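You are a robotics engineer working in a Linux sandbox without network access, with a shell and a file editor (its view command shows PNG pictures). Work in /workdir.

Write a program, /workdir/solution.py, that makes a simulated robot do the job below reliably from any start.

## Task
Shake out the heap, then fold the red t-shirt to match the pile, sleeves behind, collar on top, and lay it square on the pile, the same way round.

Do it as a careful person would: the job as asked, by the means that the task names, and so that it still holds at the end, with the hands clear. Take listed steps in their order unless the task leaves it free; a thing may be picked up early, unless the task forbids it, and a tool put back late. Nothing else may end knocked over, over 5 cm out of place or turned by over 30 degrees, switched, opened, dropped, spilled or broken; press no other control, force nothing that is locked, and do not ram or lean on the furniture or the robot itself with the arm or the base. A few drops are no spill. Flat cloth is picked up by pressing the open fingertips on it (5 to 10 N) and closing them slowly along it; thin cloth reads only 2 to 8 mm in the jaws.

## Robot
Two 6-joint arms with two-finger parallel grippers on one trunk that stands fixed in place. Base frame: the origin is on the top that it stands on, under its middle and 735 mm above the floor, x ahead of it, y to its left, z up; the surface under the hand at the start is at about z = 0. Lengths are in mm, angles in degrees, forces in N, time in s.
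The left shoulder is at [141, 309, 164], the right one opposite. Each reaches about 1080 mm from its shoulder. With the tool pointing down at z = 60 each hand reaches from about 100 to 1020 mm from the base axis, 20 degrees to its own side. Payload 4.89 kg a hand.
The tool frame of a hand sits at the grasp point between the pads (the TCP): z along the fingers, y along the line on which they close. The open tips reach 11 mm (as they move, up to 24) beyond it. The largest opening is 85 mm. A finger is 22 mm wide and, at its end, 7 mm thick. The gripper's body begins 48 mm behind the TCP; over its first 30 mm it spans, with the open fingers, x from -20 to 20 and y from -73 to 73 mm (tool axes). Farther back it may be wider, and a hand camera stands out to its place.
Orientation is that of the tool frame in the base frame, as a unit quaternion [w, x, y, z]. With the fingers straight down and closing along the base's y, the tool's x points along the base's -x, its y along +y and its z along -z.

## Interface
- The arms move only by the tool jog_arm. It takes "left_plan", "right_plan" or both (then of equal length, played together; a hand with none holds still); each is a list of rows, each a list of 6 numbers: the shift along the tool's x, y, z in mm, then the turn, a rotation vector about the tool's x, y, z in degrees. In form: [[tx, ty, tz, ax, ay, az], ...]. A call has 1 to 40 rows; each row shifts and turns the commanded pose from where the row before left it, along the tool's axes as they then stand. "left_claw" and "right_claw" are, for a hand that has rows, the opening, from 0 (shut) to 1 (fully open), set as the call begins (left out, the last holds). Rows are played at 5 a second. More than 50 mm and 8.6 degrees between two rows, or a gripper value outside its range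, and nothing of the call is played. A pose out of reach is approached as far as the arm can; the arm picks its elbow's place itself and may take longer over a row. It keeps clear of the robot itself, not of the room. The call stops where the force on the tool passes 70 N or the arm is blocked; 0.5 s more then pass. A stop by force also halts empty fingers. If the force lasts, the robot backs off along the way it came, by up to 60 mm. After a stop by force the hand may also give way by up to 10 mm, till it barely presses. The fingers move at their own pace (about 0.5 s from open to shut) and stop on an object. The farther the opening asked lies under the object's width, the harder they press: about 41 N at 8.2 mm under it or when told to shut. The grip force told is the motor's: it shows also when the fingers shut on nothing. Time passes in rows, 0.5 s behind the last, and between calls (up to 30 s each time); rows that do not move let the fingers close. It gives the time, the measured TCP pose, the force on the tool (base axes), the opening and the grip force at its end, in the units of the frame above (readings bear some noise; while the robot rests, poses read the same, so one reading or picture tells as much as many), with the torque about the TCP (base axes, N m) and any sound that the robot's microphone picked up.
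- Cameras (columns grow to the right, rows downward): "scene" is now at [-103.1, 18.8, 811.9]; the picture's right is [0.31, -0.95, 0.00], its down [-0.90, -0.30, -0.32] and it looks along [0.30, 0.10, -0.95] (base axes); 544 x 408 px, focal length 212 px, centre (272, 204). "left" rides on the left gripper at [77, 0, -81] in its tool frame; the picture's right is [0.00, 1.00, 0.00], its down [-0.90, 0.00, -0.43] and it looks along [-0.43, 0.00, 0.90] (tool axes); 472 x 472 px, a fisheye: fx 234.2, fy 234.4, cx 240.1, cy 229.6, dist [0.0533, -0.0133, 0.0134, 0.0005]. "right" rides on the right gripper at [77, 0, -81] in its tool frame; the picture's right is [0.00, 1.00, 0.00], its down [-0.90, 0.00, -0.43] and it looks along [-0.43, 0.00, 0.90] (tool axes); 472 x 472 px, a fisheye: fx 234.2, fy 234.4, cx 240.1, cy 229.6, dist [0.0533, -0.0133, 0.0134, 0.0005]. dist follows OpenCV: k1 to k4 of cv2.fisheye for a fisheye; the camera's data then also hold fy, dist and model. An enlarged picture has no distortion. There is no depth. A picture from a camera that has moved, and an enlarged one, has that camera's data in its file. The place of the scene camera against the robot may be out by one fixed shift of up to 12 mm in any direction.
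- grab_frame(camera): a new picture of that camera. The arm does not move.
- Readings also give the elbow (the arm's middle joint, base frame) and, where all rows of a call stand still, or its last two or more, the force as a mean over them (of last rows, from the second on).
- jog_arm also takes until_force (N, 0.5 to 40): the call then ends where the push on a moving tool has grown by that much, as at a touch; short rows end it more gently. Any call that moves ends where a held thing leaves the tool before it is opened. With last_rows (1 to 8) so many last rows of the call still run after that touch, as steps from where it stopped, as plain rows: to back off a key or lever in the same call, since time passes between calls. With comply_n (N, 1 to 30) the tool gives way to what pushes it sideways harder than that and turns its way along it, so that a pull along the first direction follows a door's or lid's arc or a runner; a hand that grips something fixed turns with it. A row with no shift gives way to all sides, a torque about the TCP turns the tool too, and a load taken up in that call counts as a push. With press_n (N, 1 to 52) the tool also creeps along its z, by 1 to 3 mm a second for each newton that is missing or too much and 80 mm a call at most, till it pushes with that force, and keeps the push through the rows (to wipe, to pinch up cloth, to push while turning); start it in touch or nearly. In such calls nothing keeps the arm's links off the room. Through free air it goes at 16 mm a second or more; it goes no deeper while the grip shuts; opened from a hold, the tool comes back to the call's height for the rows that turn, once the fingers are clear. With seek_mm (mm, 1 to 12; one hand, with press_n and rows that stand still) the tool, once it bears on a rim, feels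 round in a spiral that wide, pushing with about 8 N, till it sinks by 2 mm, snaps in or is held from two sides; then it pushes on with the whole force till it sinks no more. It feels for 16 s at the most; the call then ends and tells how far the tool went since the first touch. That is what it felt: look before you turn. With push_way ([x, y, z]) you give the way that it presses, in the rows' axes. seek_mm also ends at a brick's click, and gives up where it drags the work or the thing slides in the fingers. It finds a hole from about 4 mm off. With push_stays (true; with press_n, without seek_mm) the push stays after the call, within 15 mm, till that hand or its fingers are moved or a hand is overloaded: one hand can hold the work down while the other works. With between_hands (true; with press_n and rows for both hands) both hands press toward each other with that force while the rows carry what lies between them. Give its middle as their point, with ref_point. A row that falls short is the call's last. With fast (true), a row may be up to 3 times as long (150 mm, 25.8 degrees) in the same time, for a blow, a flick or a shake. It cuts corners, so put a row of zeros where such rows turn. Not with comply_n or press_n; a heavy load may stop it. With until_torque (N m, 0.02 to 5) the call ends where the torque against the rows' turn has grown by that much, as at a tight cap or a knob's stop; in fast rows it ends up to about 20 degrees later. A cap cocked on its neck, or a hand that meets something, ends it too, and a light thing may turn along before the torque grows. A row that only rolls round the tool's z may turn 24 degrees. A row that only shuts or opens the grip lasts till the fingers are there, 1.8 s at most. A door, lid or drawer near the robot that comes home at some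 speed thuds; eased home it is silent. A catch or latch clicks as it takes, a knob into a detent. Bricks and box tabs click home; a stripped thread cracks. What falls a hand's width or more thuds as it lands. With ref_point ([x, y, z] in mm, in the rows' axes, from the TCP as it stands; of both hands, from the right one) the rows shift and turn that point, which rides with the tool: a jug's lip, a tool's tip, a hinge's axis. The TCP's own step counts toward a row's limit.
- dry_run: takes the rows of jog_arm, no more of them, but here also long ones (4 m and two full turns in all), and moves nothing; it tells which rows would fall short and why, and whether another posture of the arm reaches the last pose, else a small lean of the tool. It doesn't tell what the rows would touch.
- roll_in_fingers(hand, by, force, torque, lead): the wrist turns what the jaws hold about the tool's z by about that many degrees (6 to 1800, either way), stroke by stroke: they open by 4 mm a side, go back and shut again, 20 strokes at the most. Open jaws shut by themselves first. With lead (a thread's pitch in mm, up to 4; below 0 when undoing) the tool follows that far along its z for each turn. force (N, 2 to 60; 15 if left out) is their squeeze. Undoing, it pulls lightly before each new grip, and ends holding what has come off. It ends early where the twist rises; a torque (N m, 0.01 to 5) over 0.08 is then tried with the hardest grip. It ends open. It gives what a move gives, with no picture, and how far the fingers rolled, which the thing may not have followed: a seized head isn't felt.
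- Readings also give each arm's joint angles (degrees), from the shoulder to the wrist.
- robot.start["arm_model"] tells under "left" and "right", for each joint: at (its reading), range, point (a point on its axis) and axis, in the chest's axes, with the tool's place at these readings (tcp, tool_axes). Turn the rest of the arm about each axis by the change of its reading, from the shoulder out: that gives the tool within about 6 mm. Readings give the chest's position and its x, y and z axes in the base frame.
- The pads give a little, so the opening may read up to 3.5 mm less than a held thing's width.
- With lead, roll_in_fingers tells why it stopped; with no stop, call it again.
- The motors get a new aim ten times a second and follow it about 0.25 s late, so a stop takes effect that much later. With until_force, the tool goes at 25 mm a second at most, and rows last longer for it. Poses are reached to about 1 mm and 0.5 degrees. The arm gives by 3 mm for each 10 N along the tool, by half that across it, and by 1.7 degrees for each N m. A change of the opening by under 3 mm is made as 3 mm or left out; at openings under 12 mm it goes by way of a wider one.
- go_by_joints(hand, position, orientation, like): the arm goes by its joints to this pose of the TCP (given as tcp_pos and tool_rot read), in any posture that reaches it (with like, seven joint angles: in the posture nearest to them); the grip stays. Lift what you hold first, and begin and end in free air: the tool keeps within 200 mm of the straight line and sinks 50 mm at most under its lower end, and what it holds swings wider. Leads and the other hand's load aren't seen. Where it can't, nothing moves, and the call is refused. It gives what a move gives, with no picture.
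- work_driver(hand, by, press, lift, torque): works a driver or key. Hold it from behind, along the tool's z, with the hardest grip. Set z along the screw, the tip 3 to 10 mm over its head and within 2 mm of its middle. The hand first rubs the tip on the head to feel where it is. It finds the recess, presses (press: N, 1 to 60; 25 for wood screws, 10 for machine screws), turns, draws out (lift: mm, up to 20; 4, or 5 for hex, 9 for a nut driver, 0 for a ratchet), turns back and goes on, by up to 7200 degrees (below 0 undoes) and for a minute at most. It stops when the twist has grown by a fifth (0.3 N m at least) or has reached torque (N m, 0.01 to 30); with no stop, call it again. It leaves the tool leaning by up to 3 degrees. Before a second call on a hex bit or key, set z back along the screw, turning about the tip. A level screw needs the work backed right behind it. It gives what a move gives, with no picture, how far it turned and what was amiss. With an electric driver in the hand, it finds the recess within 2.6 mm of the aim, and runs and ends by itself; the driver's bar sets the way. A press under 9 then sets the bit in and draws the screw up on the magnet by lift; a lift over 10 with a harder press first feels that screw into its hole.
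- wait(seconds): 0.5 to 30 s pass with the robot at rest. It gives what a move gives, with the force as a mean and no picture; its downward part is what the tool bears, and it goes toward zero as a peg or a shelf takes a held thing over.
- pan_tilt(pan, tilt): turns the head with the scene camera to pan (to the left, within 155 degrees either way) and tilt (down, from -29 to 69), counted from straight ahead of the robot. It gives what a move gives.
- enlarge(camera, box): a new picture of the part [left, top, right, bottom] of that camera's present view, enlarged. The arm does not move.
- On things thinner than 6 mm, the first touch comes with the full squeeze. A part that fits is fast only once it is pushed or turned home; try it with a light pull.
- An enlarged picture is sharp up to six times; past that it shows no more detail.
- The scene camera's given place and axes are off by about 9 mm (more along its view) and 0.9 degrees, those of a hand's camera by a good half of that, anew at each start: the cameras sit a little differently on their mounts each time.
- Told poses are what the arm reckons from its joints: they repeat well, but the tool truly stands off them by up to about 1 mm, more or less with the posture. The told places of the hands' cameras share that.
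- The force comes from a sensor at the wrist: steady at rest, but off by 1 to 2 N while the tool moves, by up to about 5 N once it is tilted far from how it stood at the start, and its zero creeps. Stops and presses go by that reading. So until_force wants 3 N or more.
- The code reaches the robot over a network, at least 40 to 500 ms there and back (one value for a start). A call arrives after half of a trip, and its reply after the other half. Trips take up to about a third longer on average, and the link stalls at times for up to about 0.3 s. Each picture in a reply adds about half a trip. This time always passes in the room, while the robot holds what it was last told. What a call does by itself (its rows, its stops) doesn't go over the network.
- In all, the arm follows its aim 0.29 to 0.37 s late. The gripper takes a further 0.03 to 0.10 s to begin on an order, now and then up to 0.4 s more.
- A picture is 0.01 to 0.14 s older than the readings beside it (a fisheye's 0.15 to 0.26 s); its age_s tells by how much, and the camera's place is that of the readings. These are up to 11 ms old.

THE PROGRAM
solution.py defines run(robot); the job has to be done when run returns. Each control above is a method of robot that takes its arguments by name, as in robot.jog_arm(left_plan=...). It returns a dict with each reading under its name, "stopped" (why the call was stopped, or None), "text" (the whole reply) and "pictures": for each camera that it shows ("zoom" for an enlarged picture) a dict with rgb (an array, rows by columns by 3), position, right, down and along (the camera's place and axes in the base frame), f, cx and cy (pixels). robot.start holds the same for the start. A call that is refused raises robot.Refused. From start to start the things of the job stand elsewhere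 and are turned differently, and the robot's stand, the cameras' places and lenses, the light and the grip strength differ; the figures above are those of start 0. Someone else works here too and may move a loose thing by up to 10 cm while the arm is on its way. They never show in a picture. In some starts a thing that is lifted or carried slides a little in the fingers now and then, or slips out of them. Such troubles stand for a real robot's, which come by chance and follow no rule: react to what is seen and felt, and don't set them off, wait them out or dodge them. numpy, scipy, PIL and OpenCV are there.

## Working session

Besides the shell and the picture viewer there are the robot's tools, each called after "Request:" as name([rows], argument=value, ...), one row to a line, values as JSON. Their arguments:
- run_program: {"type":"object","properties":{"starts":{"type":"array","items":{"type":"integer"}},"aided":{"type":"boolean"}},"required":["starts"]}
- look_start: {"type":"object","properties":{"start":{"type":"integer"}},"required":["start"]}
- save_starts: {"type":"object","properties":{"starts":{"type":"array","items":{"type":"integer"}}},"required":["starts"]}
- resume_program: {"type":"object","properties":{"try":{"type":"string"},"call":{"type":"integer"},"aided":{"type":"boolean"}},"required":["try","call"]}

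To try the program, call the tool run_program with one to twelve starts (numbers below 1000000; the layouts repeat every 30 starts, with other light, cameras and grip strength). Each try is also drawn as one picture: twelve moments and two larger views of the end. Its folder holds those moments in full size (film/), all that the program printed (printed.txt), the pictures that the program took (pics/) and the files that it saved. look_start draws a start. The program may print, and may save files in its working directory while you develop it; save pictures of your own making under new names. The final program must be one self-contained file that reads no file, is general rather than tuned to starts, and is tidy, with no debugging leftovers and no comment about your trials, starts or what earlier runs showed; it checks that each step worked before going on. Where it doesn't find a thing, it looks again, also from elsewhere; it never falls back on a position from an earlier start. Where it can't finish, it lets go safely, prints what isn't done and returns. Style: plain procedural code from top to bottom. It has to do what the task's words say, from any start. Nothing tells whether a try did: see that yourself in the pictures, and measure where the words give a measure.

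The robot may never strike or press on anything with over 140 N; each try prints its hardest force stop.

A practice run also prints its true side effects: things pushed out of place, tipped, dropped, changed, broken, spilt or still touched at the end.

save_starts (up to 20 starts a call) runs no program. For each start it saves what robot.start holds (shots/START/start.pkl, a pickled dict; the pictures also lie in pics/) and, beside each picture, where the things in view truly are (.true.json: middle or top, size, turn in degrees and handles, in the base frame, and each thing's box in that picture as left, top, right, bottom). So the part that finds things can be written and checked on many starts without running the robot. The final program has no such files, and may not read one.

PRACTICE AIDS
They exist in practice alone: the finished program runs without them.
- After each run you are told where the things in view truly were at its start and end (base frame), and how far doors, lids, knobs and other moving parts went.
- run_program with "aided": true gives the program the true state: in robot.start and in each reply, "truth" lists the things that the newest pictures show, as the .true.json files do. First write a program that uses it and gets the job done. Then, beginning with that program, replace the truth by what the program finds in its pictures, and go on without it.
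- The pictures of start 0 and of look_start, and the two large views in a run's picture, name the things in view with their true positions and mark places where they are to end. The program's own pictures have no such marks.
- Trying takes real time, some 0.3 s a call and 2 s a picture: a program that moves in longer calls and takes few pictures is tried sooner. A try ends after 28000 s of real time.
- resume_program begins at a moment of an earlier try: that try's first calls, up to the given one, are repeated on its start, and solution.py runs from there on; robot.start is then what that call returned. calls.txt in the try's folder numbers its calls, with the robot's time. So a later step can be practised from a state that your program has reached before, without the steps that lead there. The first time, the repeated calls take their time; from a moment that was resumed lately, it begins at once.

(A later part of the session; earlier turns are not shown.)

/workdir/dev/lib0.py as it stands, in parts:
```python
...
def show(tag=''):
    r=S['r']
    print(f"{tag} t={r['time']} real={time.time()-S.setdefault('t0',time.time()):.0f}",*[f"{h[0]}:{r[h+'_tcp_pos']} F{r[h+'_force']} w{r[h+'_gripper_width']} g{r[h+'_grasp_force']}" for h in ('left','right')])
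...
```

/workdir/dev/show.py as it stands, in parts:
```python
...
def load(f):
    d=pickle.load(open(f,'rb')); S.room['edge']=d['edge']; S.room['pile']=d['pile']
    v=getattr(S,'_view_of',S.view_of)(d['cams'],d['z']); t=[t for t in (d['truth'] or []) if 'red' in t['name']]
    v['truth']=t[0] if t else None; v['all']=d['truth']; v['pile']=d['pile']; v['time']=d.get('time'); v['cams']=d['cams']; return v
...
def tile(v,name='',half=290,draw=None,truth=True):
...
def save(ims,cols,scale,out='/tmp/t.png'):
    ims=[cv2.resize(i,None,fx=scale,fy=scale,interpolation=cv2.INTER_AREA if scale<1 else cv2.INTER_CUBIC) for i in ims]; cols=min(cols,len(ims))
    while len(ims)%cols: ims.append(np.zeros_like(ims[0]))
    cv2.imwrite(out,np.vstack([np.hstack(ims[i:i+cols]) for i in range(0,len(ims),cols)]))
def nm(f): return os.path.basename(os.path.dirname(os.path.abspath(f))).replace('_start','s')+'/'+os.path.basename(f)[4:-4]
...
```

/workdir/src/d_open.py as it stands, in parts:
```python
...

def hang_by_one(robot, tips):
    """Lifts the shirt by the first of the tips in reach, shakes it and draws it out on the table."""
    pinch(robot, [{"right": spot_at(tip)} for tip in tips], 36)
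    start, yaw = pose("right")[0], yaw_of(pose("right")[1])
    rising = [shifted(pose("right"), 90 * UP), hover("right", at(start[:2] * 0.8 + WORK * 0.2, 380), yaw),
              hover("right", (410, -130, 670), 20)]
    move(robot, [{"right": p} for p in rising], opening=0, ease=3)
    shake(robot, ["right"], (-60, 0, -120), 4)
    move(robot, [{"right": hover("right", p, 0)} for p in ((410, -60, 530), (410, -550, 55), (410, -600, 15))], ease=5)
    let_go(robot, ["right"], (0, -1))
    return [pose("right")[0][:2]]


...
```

Request:
run_program(starts=[42,43,44,45,46,47,48,49,50,51,52,53], aided=true)

```text
start 42: the program ran to its end; ended at 284 s after 150 calls; force stops 0; side effects: none; picture: runs/023_start42/film.png
truly, at the start (base frame, mm): red t-shirt middle [117.0, 111.0, 32.0], its own corners (two of the hem, then the upper outer ends) [[196.0, 115.0, 1.0], [124.0, 106.0, 1.0], [68.0, 209.0, 1.0], [172.0, 34.0, 1.0]], the middle of its top edge [33.0, 133.0, 5.0], 21% lying open; folded cream t-shirt middle [367.0, 298.0, 41.0], turned 106.0 degrees; folded blue t-shirt middle [365.0, 301.0, 20.0], turned 103.0 degrees; linen board middle [367.0, 303.0, 5.0], turned 105.0 degrees
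truly, at the end (base frame, mm): red t-shirt middle [379.0, 303.0, 67.0], its own corners (two of the hem, then the upper outer ends) [[329.0, 229.0, 56.0], [264.0, 345.0, 54.0], [329.0, 248.0, 71.0], [348.0, 331.0, 67.0]], the middle of its top edge [265.0, 295.0, 53.0], 28% lying open; folded cream t-shirt middle [367.0, 298.0, 41.0], turned 106.0 degrees

start 43: the program ran to its end; ended at 369 s after 156 calls; force stops 0; side effects: none; picture: runs/023_start43/film.png
truly, at the start (base frame, mm): red t-shirt middle [123.0, 129.0, 32.0], its own corners (two of the hem, then the upper outer ends) [[44.0, 125.0, 1.0], [116.0, 134.0, 1.0], [172.0, 31.0, 1.0], [68.0, 206.0, 1.0]], the middle of its top edge [207.0, 107.0, 5.0], 21% lying open; folded cream t-shirt middle [394.0, 254.0, 41.0], turned 92.0 degrees; folded blue t-shirt middle [394.0, 262.0, 20.0], turned 89.0 degrees; linen board middle [395.0, 259.0, 5.0], turned 91.0 degrees
truly, at the end (base frame, mm): red t-shirt middle [407.0, 252.0, 68.0], its own corners (two of the hem, then the upper outer ends) [[330.0, 192.0, 54.0], [325.0, 293.0, 59.0], [375.0, 202.0, 77.0], [373.0, 269.0, 81.0]], the middle of its top edge [285.0, 267.0, 53.0], 28% lying open; folded cream t-shirt middle [394.0, 254.0, 41.0], turned 92.0 degrees

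start 44: the program ran to its end; ended at 648 s after 298 calls; force stops 0; side effects: none; picture: runs/023_start44/film.png
truly, at the start (base frame, mm): red t-shirt middle [117.0, 111.0, 32.0], its own corners (two of the hem, then the upper outer ends) [[196.0, 115.0, 1.0], [124.0, 106.0, 1.0], [68.0, 209.0, 1.0], [172.0, 34.0, 1.0]], the middle of its top edge [33.0, 133.0, 5.0], 21% lying open; folded cream t-shirt middle [407.0, 306.0, 41.0], turned 87.0 degrees; folded blue t-shirt middle [409.0, 317.0, 20.0], turned 84.0 degrees; linen board middle [409.0, 311.0, 5.0], turned 86.0 degrees
truly, at the end (base frame, mm): red t-shirt middle [423.0, 305.0, 65.0], its own corners (two of the hem, then the upper outer ends) [[316.0, 305.0, 63.0], [316.0, 344.0, 61.0], [385.0, 275.0, 75.0], [406.0, 240.0, 61.0]], the middle of its top edge [319.0, 312.0, 67.0], 27% lying open; folded cream t-shirt middle [416.0, 312.0, 41.0], turned 84.0 degrees; folded blue t-shirt middle [414.0, 323.0, 20.0], turned 84.0 degrees; linen board middle [409.0, 311.0, 5.0], turned 86.0 degrees
this attempt failed: the folded shirt measures [221. 214.]

start 45: the program ran to its end; ended at 279 s after 142 calls; force stops 0; side effects: none; picture: runs/023_start45/film.png
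truly, at the start (base frame, mm): red t-shirt middle [117.0, 111.0, 32.0], its own corners (two of the hem, then the upper outer ends) [[196.0, 115.0, 1.0], [124.0, 106.0, 1.0], [68.0, 209.0, 1.0], [172.0, 34.0, 1.0]], the middle of its top edge [33.0, 133.0, 5.0], 21% lying open; folded cream t-shirt middle [401.0, 282.0, 41.0], turned 100.0 degrees; folded blue t-shirt middle [399.0, 283.0, 20.0], turned 98.0 degrees; linen board middle [402.0, 287.0, 5.0], turned 99.0 degrees
truly, at the end (base frame, mm): red t-shirt middle [421.0, 279.0, 67.0], its own corners (two of the hem, then the upper outer ends) [[350.0, 177.0, 59.0], [326.0, 309.0, 53.0], [363.0, 238.0, 74.0], [379.0, 224.0, 68.0]], the middle of its top edge [312.0, 255.0, 53.0], 27% lying open; folded cream t-shirt middle [401.0, 282.0, 41.0], turned 100.0 degrees

start 46: the program ran to its end; ended at 269 s after 152 calls; force stops 0; side effects: none; picture: runs/023_start46/film.png
truly, at the start (base frame, mm): red t-shirt middle [123.0, 129.0, 32.0], its own corners (two of the hem, then the upper outer ends) [[44.0, 125.0, 1.0], [116.0, 134.0, 1.0], [172.0, 31.0, 1.0], [68.0, 206.0, 1.0]], the middle of its top edge [207.0, 107.0, 5.0], 21% lying open; folded cream t-shirt middle [396.0, 249.0, 41.0], turned 107.0 degrees; folded blue t-shirt middle [394.0, 252.0, 20.0], turned 104.0 degrees; linen board middle [396.0, 254.0, 5.0], turned 105.0 degrees
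truly, at the end (base frame, mm): red t-shirt middle [413.0, 245.0, 67.0], its own corners (two of the hem, then the upper outer ends) [[340.0, 173.0, 58.0], [316.0, 298.0, 54.0], [358.0, 205.0, 68.0], [368.0, 238.0, 63.0]], the middle of its top edge [304.0, 209.0, 53.0], 27% lying open; folded cream t-shirt middle [397.0, 249.0, 41.0], turned 107.0 degrees

start 47: the program ran to its end; ended at 513 s after 278 calls; force stops 0; side effects: none; picture: runs/023_start47/film.png
truly, at the start (base frame, mm): red t-shirt middle [117.0, 111.0, 32.0], its own corners (two of the hem, then the upper outer ends) [[196.0, 115.0, 1.0], [124.0, 106.0, 1.0], [68.0, 209.0, 1.0], [172.0, 34.0, 1.0]], the middle of its top edge [33.0, 133.0, 5.0], 21% lying open; folded cream t-shirt middle [366.0, 290.0, 41.0], turned 75.0 degrees; folded blue t-shirt middle [371.0, 299.0, 20.0], turned 73.0 degrees; linen board middle [369.0, 294.0, 5.0], turned 74.0 degrees
truly, at the end (base frame, mm): red t-shirt middle [385.0, 287.0, 68.0], its own corners (two of the hem, then the upper outer ends) [[295.0, 281.0, 57.0], [313.0, 356.0, 54.0], [327.0, 295.0, 69.0], [357.0, 311.0, 56.0]], the middle of its top edge [279.0, 329.0, 53.0], 26% lying open; folded cream t-shirt middle [366.0, 290.0, 41.0], turned 75.0 degrees
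truly, parts that move: floor fan vanes turns from 0 (shut) to 180 (open) degrees: 0 at the start, 0 to 0 on the way, 0 at the end
trying again: the fingers get no hold on the cloth
this attempt failed: the shirt would not come to lie flat

start 48: the program ran to its end; ended at 333 s after 173 calls; force stops 0; side effects: none; picture: runs/023_start48/film.png
truly, at the start (base frame, mm): red t-shirt middle [123.0, 129.0, 32.0], its own corners (two of the hem, then the upper outer ends) [[44.0, 125.0, 1.0], [116.0, 134.0, 1.0], [172.0, 31.0, 1.0], [68.0, 206.0, 1.0]], the middle of its top edge [207.0, 107.0, 5.0], 21% lying open; folded cream t-shirt middle [445.0, 220.0, 41.0], turned 84.0 degrees; folded blue t-shirt middle [448.0, 234.0, 20.0], turned 81.0 degrees; linen board middle [447.0, 225.0, 5.0], turned 82.0 degrees
truly, at the end (base frame, mm): red t-shirt middle [467.0, 212.0, 67.0], its own corners (two of the hem, then the upper outer ends) [[356.0, 154.0, 57.0], [386.0, 264.0, 59.0], [483.0, 241.0, 89.0], [457.0, 279.0, 68.0]], the middle of its top edge [354.0, 215.0, 53.0], 26% lying open; folded cream t-shirt middle [445.0, 220.0, 41.0], turned 84.0 degrees

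start 49: the program ran to its end; ended at 277 s after 147 calls; force stops 0; side effects: none; picture: runs/023_start49/film.png
truly, at the start (base frame, mm): red t-shirt middle [117.0, 111.0, 32.0], its own corners (two of the hem, then the upper outer ends) [[196.0, 115.0, 1.0], [124.0, 106.0, 1.0], [68.0, 209.0, 1.0], [172.0, 34.0, 1.0]], the middle of its top edge [33.0, 133.0, 5.0], 21% lying open; folded cream t-shirt middle [419.0, 190.0, 41.0], turned 112.0 degrees; folded blue t-shirt middle [417.0, 198.0, 20.0], turned 110.0 degrees; linen board middle [419.0, 195.0, 5.0], turned 111.0 degrees
truly, at the end (base frame, mm): red t-shirt middle [439.0, 199.0, 70.0], its own corners (two of the hem, then the upper outer ends) [[405.0, 95.0, 61.0], [359.0, 188.0, 63.0], [394.0, 162.0, 79.0], [394.0, 134.0, 56.0]], the middle of its top edge [340.0, 156.0, 53.0], 27% lying open; folded cream t-shirt middle [423.0, 192.0, 41.0], turned 112.0 degrees

start 50: the program ran to its end; ended at 694 s after 349 calls; force stops 0; side effects: none; picture: runs/023_start50/film.png
truly, at the start (base frame, mm): red t-shirt middle [123.0, 129.0, 32.0], its own corners (two of the hem, then the upper outer ends) [[44.0, 125.0, 1.0], [116.0, 134.0, 1.0], [172.0, 31.0, 1.0], [68.0, 206.0, 1.0]], the middle of its top edge [207.0, 107.0, 5.0], 21% lying open; folded cream t-shirt middle [374.0, 281.0, 41.0], turned 78.0 degrees; folded blue t-shirt middle [378.0, 292.0, 20.0], turned 76.0 degrees; linen board middle [376.0, 286.0, 5.0], turned 77.0 degrees
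truly, at the end (base frame, mm): red t-shirt middle [389.0, 274.0, 66.0], its own corners (two of the hem, then the upper outer ends) [[302.0, 231.0, 60.0], [322.0, 341.0, 55.0], [337.0, 291.0, 66.0], [374.0, 320.0, 62.0]], the middle of its top edge [272.0, 307.0, 53.0], 28% lying open; folded cream t-shirt middle [374.0, 281.0, 41.0], turned 78.0 degrees
this attempt failed: forced redo

start 51: the program ran to its end; ended at 338 s after 185 calls; force stops 0; side effects: none; picture: runs/023_start51/film.png
truly, at the start (base frame, mm): red t-shirt middle [123.0, 129.0, 32.0], its own corners (two of the hem, then the upper outer ends) [[44.0, 125.0, 1.0], [116.0, 134.0, 1.0], [172.0, 31.0, 1.0], [68.0, 206.0, 1.0]], the middle of its top edge [207.0, 107.0, 5.0], 21% lying open; folded cream t-shirt middle [408.0, 267.0, 41.0], turned 120.0 degrees; folded blue t-shirt middle [406.0, 278.0, 20.0], turned 117.0 degrees; linen board middle [406.0, 272.0, 5.0], turned 118.0 degrees
truly, at the end (base frame, mm): red t-shirt middle [425.0, 271.0, 69.0], its own corners (two of the hem, then the upper outer ends) [[379.0, 174.0, 53.0], [350.0, 329.0, 59.0], [375.0, 231.0, 70.0], [398.0, 274.0, 66.0]], the middle of its top edge [317.0, 216.0, 53.0], 29% lying open; folded cream t-shirt middle [408.0, 267.0, 41.0], turned 120.0 degrees

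start 52: the program ran to its end; ended at 749 s after 383 calls; force stops 0; side effects: none; picture: runs/023_start52/film.png
truly, at the start (base frame, mm): red t-shirt middle [123.0, 129.0, 32.0], its own corners (two of the hem, then the upper outer ends) [[44.0, 125.0, 1.0], [116.0, 134.0, 1.0], [172.0, 31.0, 1.0], [68.0, 206.0, 1.0]], the middle of its top edge [207.0, 107.0, 5.0], 21% lying open; folded cream t-shirt middle [360.0, 288.0, 41.0], turned 79.0 degrees; folded blue t-shirt middle [363.0, 300.0, 20.0], turned 77.0 degrees; linen board middle [362.0, 292.0, 5.0], turned 78.0 degrees
truly, at the end (base frame, mm): red t-shirt middle [415.0, -120.0, 6.0], its own corners (two of the hem, then the upper outer ends) [[197.0, -263.0, 2.0], [191.0, 23.0, 10.0], [464.0, -4.0, 17.0], [539.0, -250.0, 2.0]], the middle of its top edge [601.0, -106.0, 2.0], 86% lying open; folded cream t-shirt middle [360.0, 288.0, 41.0], turned 79.0 degrees; folded blue t-shirt middle [363.0, 300.0, 20.0], turned 77.0 degrees; linen board middle [362.0, 292.0, 5.0], turned 78.0 degrees
this attempt failed: forced redo
this attempt failed: the shirt would not come to lie flat
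not done: the shirt does not lie folded on the pile

start 53: the program ran to its end; ended at 291 s after 147 calls; force stops 0; side effects: none; picture: runs/023_start53/film.png
truly, at the start (base frame, mm): red t-shirt middle [117.0, 111.0, 32.0], its own corners (two of the hem, then the upper outer ends) [[196.0, 115.0, 1.0], [124.0, 106.0, 1.0], [68.0, 209.0, 1.0], [172.0, 34.0, 1.0]], the middle of its top edge [33.0, 133.0, 5.0], 21% lying open; folded cream t-shirt middle [401.0, 221.0, 41.0], turned 79.0 degrees; folded blue t-shirt middle [404.0, 233.0, 20.0], turned 76.0 degrees; linen board middle [403.0, 226.0, 5.0], turned 78.0 degrees
truly, at the end (base frame, mm): red t-shirt middle [413.0, 222.0, 66.0], its own corners (two of the hem, then the upper outer ends) [[302.0, 181.0, 56.0], [329.0, 299.0, 55.0], [393.0, 217.0, 62.0], [393.0, 241.0, 64.0]], the middle of its top edge [309.0, 259.0, 53.0], 26% lying open; folded cream t-shirt middle [401.0, 221.0, 41.0], turned 79.0 degrees
```

```bash
cd /workdir; for d in runs/023_start*; do echo "$d $(grep -oE 'hang_by_[a-z]+|put_down|lay_on|fold_hem|STOP' $d/log.txt | sed 's/hang_by_//' | tr '\n' ' ' | sed 's/shoulders two/SH/g')"; done; python3 dev/ev.py runs/023_start*; python3 dev/show.py $(for d in runs/023_start*; do ls $d/view*.pkl | tail -1; done) -c 4 -s 1.3 -r 160 -n; python3 - <<'E'
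import cv2,glob,numpy as np
ims=[cv2.imread(f)[90:400] for f in sorted(glob.glob('/workdir/runs/023_start*/side.png'))]
while len(ims)%4: ims.append(ims[0]*0)
cv2.imwrite('/tmp/a.png',np.vstack([np.hstack(ims[i:i+4]) for i in range(0,len(ims),4)]))
E
```

```text
runs/023_start42 one two hem SH fold_hem lay_on 
runs/023_start43 one two hem hem hem fold_hem lay_on 
runs/023_start44 one two hem fold_hem lay_on lay_on lay_on put_down one two hem SH fold_hem lay_on lay_on 
runs/023_start45 one two hem hem fold_hem lay_on 
runs/023_start46 one two hem hem hem fold_hem lay_on 
runs/023_start47 one two put_down two hem SH hem SH hem one two hem hem put_down fold_hem lay_on 
runs/023_start48 one two hem SH hem SH fold_hem lay_on 
runs/023_start49 one two hem fold_hem lay_on lay_on 
runs/023_start50 one two hem hem hem hem hem fold_hem lay_on put_down one one two one two hem fold_hem lay_on 
runs/023_start51 one two two hem hem hem fold_hem lay_on 
runs/023_start52 one two two hem hem fold_hem lay_on put_down one one two one two two hem SH hem SH hem SH put_down 
runs/023_start53 one two hem SH fold_hem lay_on 
023_start42 off [ 3 15 -1  9] size [235 207] turn -5 stick [7 5 7] fill 0.86 neck [-107   16] 53 top 88.0 hem [[-57, -61], [-99, 66]] tsize None
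023_start43 off [2 4 9 6] size [238 199] turn -2 stick [ 2  3 10] fill 0.87 neck [-106   17] 53 top 91.0 hem [[-61, -58], [-66, 43]] tsize None
023_start44 off [-6  0 -4  7] size [219 197] turn -0 stick [3 1 3] fill 0.91 neck [-96  -7] 67 top 84.0 hem [[-98, -14], [-102, 25]] tsize None
023_start45 off [  4   1 -11   5] size [222 195] turn 0 stick [2 8 3] fill 0.88 neck [-100   -8] 53 top 91.0 hem [[-77, -92], [-77, 42]] tsize None
023_start46 off [ 1  5 -4 15] size [225 209] turn -1 stick [ 0 13  7] fill 0.85 neck [-103   -6] 53 top 96.0 hem [[-78, -51], [-66, 76]] tsize None
023_start47 off [ 2 10 -7  4] size [224 192] turn -4 stick [ 2 10  1] fill 0.88 neck [-101    4] 53 top 94.0 hem [[-71, -36], [-78, 41]] tsize None
023_start48 off [ 8 -7 -8 14] size [226 196] turn 4 stick [ 2 10  5] fill 0.86 neck [-101    1] 53 top 94.0 hem [[-97, -60], [-70, 51]] tsize None
023_start49 off [ 6  6 -4  4] size [230 199] turn -2 stick [2 2 9] fill 0.87 neck [-97  -6] 53 top 95.0 hem [[-57, -86], [-69, 17]] tsize None
023_start50 off [4 0 4 5] size [236 194] turn -1 stick [2 4 4] fill 0.89 neck [-106    5] 53 top 91.0 hem [[-60, -62], [-65, 49]] tsize None
023_start51 off [ 5  9 -1  9] size [232 206] turn 0 stick [ 3 10  3] fill 0.88 neck [-107    2] 53 top 93.0 hem [[-75, -66], [-22, 83]] tsize None
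runs/023_start52 not on pile
023_start53 off [-1  9  2  4] size [229 200] turn -6 stick [ 4  5 16] fill 0.83 neck [-101   12] 53 top 90.0 hem [[-85, -64], [-94, 57]] tsize None
```

View /tmp/t.png

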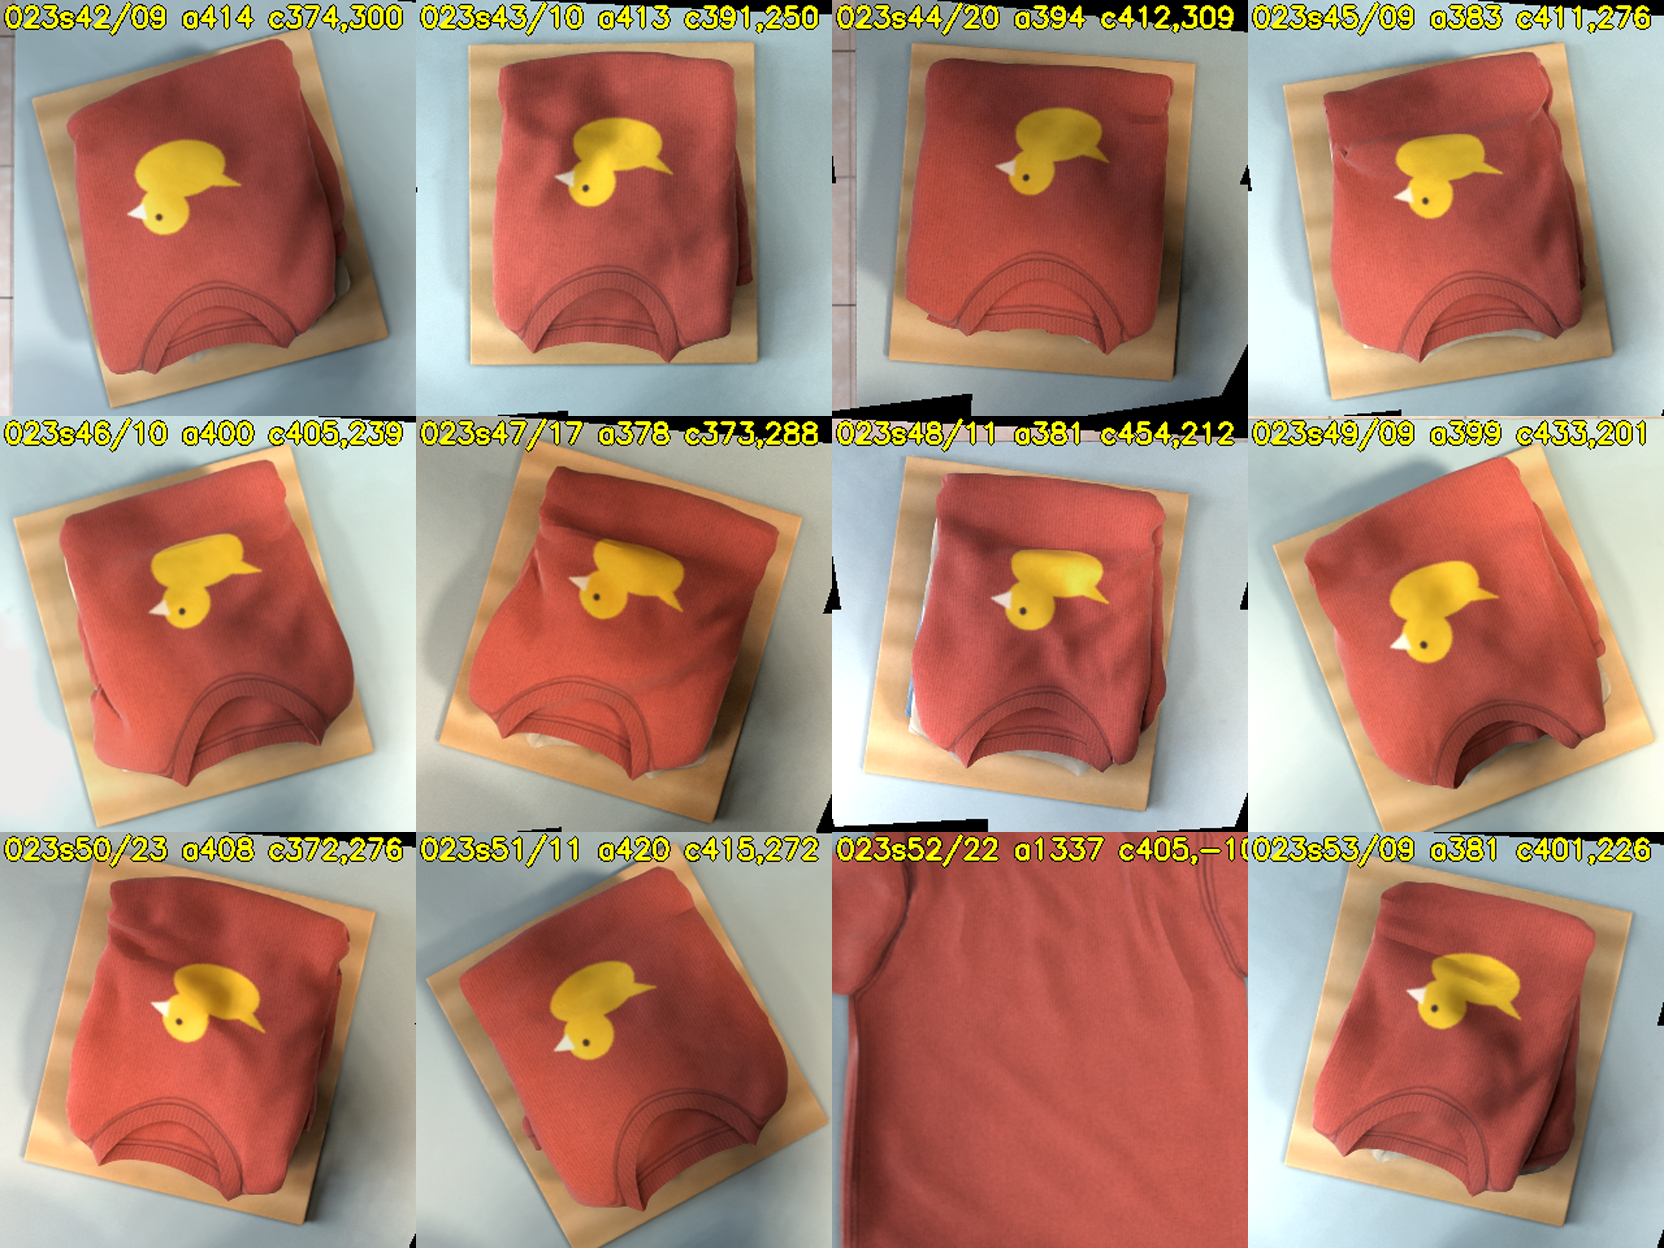

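View /tmp/a.png

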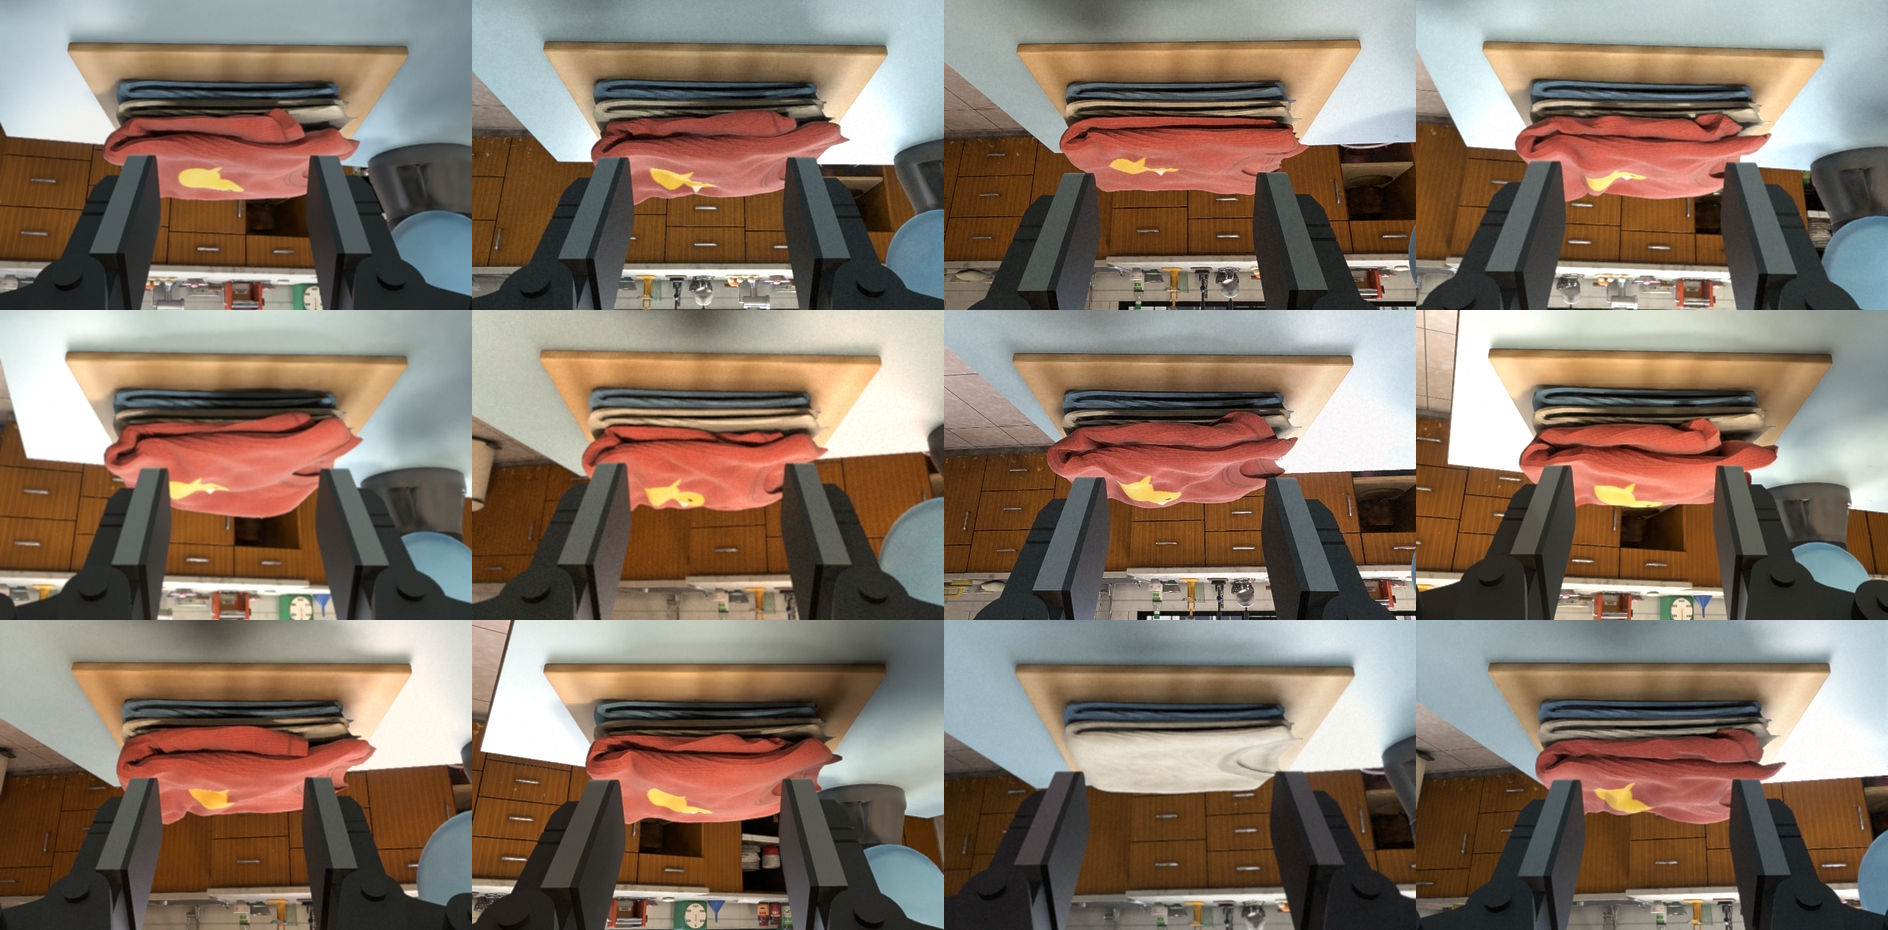

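```bash
cd /workdir; cat > /tmp/seq.py <<'E'
import sys,glob,re; sys.path.insert(0,'/workdir/dev')
import show
ims=[]
for d in sys.argv[1:]:
    L=open(d+'/log.txt').read().splitlines(); last=None; 
    for i,l in enumerate(L):
        m=re.search(r'view (\d+)',l)
        if m: last=int(m.group(1))
        if 'fold_hem' in l:
            for k,r in ((last,230),(last+1,140),(last+2,140)):
                f=f'{d}/view{k:02d}.pkl'; v=show.load(f); ims.append(show.cv2.resize(show.tile(v,show.nm(f)[3:],r,truth=False),(300,300),interpolation=3))
show.save(ims,6,1)
E
python3 /tmp/seq.py runs/023_start{42,43,44,45,46,47,48,49,51,53,52}; tail -42 runs/023_start53/log.txt
```

```text
[124s/892]   pinched l:[574, -10, 4] Fz8.4 w2.8 g41.1 r:[318, -94, 3] Fz6.3 w2.8 g41.1
[131s/978]   span 283
[142s/1093]   release l:[209, -13, 8] Fz0.0 w2.8 g40.9 r:[209, -297, 8] Fz2.6 w2.8 g40.8
[148s/1125] view 4 area 1231 front False open 0.8 top 29.0
[148s/1125] hang_by_shoulders
[148s/1125] hang_by_two
[158s/1150]   pressed [(1, 6.8), (1, 8.3)]
[159s/1172]   pinched l:[559, -48, 3] Fz7.9 w2.4 g41.2 r:[558, -286, 3] Fz8.7 w2.8 g40.8
[173s/1293]   span 303
[182s/1376]   release l:[573, -13, 8] Fz0.6 w2.4 g41.3 r:[571, -315, 7] Fz-0.4 w2.8 g40.4
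[187s/1401] view 5 area 1465 front False open 0.96 top 24.0
[187s/1401] flat [ 201.4 -170.3    0.8]
[187s/1401] fold_side
[187s/1401]   fold_over [[518, 41, 0], [227, -22, 0]]
[196s/1430]   pressed [(3, 7.0), (2, 8.5)]
[198s/1452]   pinched l:[520, 41, 4] Fz8.6 w2.8 g40.9 r:[229, -21, 3] Fz17.7 w2.0 g40.6
[201s/1493]   release l:[520, -187, 13] Fz1.3 w2.8 g41.2 r:[229, -141, 14] Fz-0.8 w2.0 g40.2
[207s/1518] view 6 area 1095 front False open 0.72 top 25.0
[207s/1518] fold_side
[207s/1518]   fold_over [[524, -375, 0], [231, -301, 0]]
[216s/1556]   pressed [(5, 7.0), (5, 11.3)]
[219s/1590]   pinched l:[523, -372, 6] Fz8.8 w4.0 g40.2 r:[232, -304, 6] Fz6.0 w2.8 g41.1
[222s/1645]   release l:[520, -141, 14] Fz4.0 w3.6 g41.1 r:[229, -216, 14] Fz-0.2 w2.8 g40.4
[228s/1696] view 7 area 719 front False open 0.48 top 43.0
[228s/1696] fold_hem
[228s/1696]   fold_over [[213, -99, 0], [216, -226, 0]]
[236s/1729]   pressed [(3, 5.9), (4, 7.6)]
[238s/1749]   pinched l:[214, -95, 5] Fz8.9 w4.0 g40.7 r:[216, -225, 6] Fz7.1 w4.0 g40.8
[242s/1817]   release l:[595, -77, 23] Fz-1.3 w3.6 g40.5 r:[607, -204, 27] Fz-1.1 w3.6 g40.9
[248s/1860] pile [402.8 221.9 -11.2] [([401.0, 221.0, 41.0], -11.0)]
[253s/1869] view 8 area 364 front False open 0.25 top 40.0
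[253s/1869] size [221. 176.]
[262s/1923]   pressed [(6, 5.1), (6, 5.3)]
[264s/1960]   pinched l:[430, -91, 8] Fz7.5 w8.0 g23.4 r:[436, -215, 9] Fz8.8 w6.0 g41.0
[266s/2022]   lifted 221 l:[560, -86, 256] Fz-0.6 w8.0 g23.5 r:[566, -209, 256] Fz-1.9 w5.6 g40.8
[266s/2022] lay_on_pile
[275s/2162]   release l:[497, 263, 70] Fz-1.5 w7.6 g21.9 r:[472, 142, 70] Fz-0.1 w5.6 g40.8
[282s/2204] view 9 area 381 front True open 0.26 top 90.0
[282s/2204] off pile [-2.  8.  3.  5.]
[282s/2204] stick 14.0
[282s/2204] collar True
[282s/2204] size [229. 200.]
```

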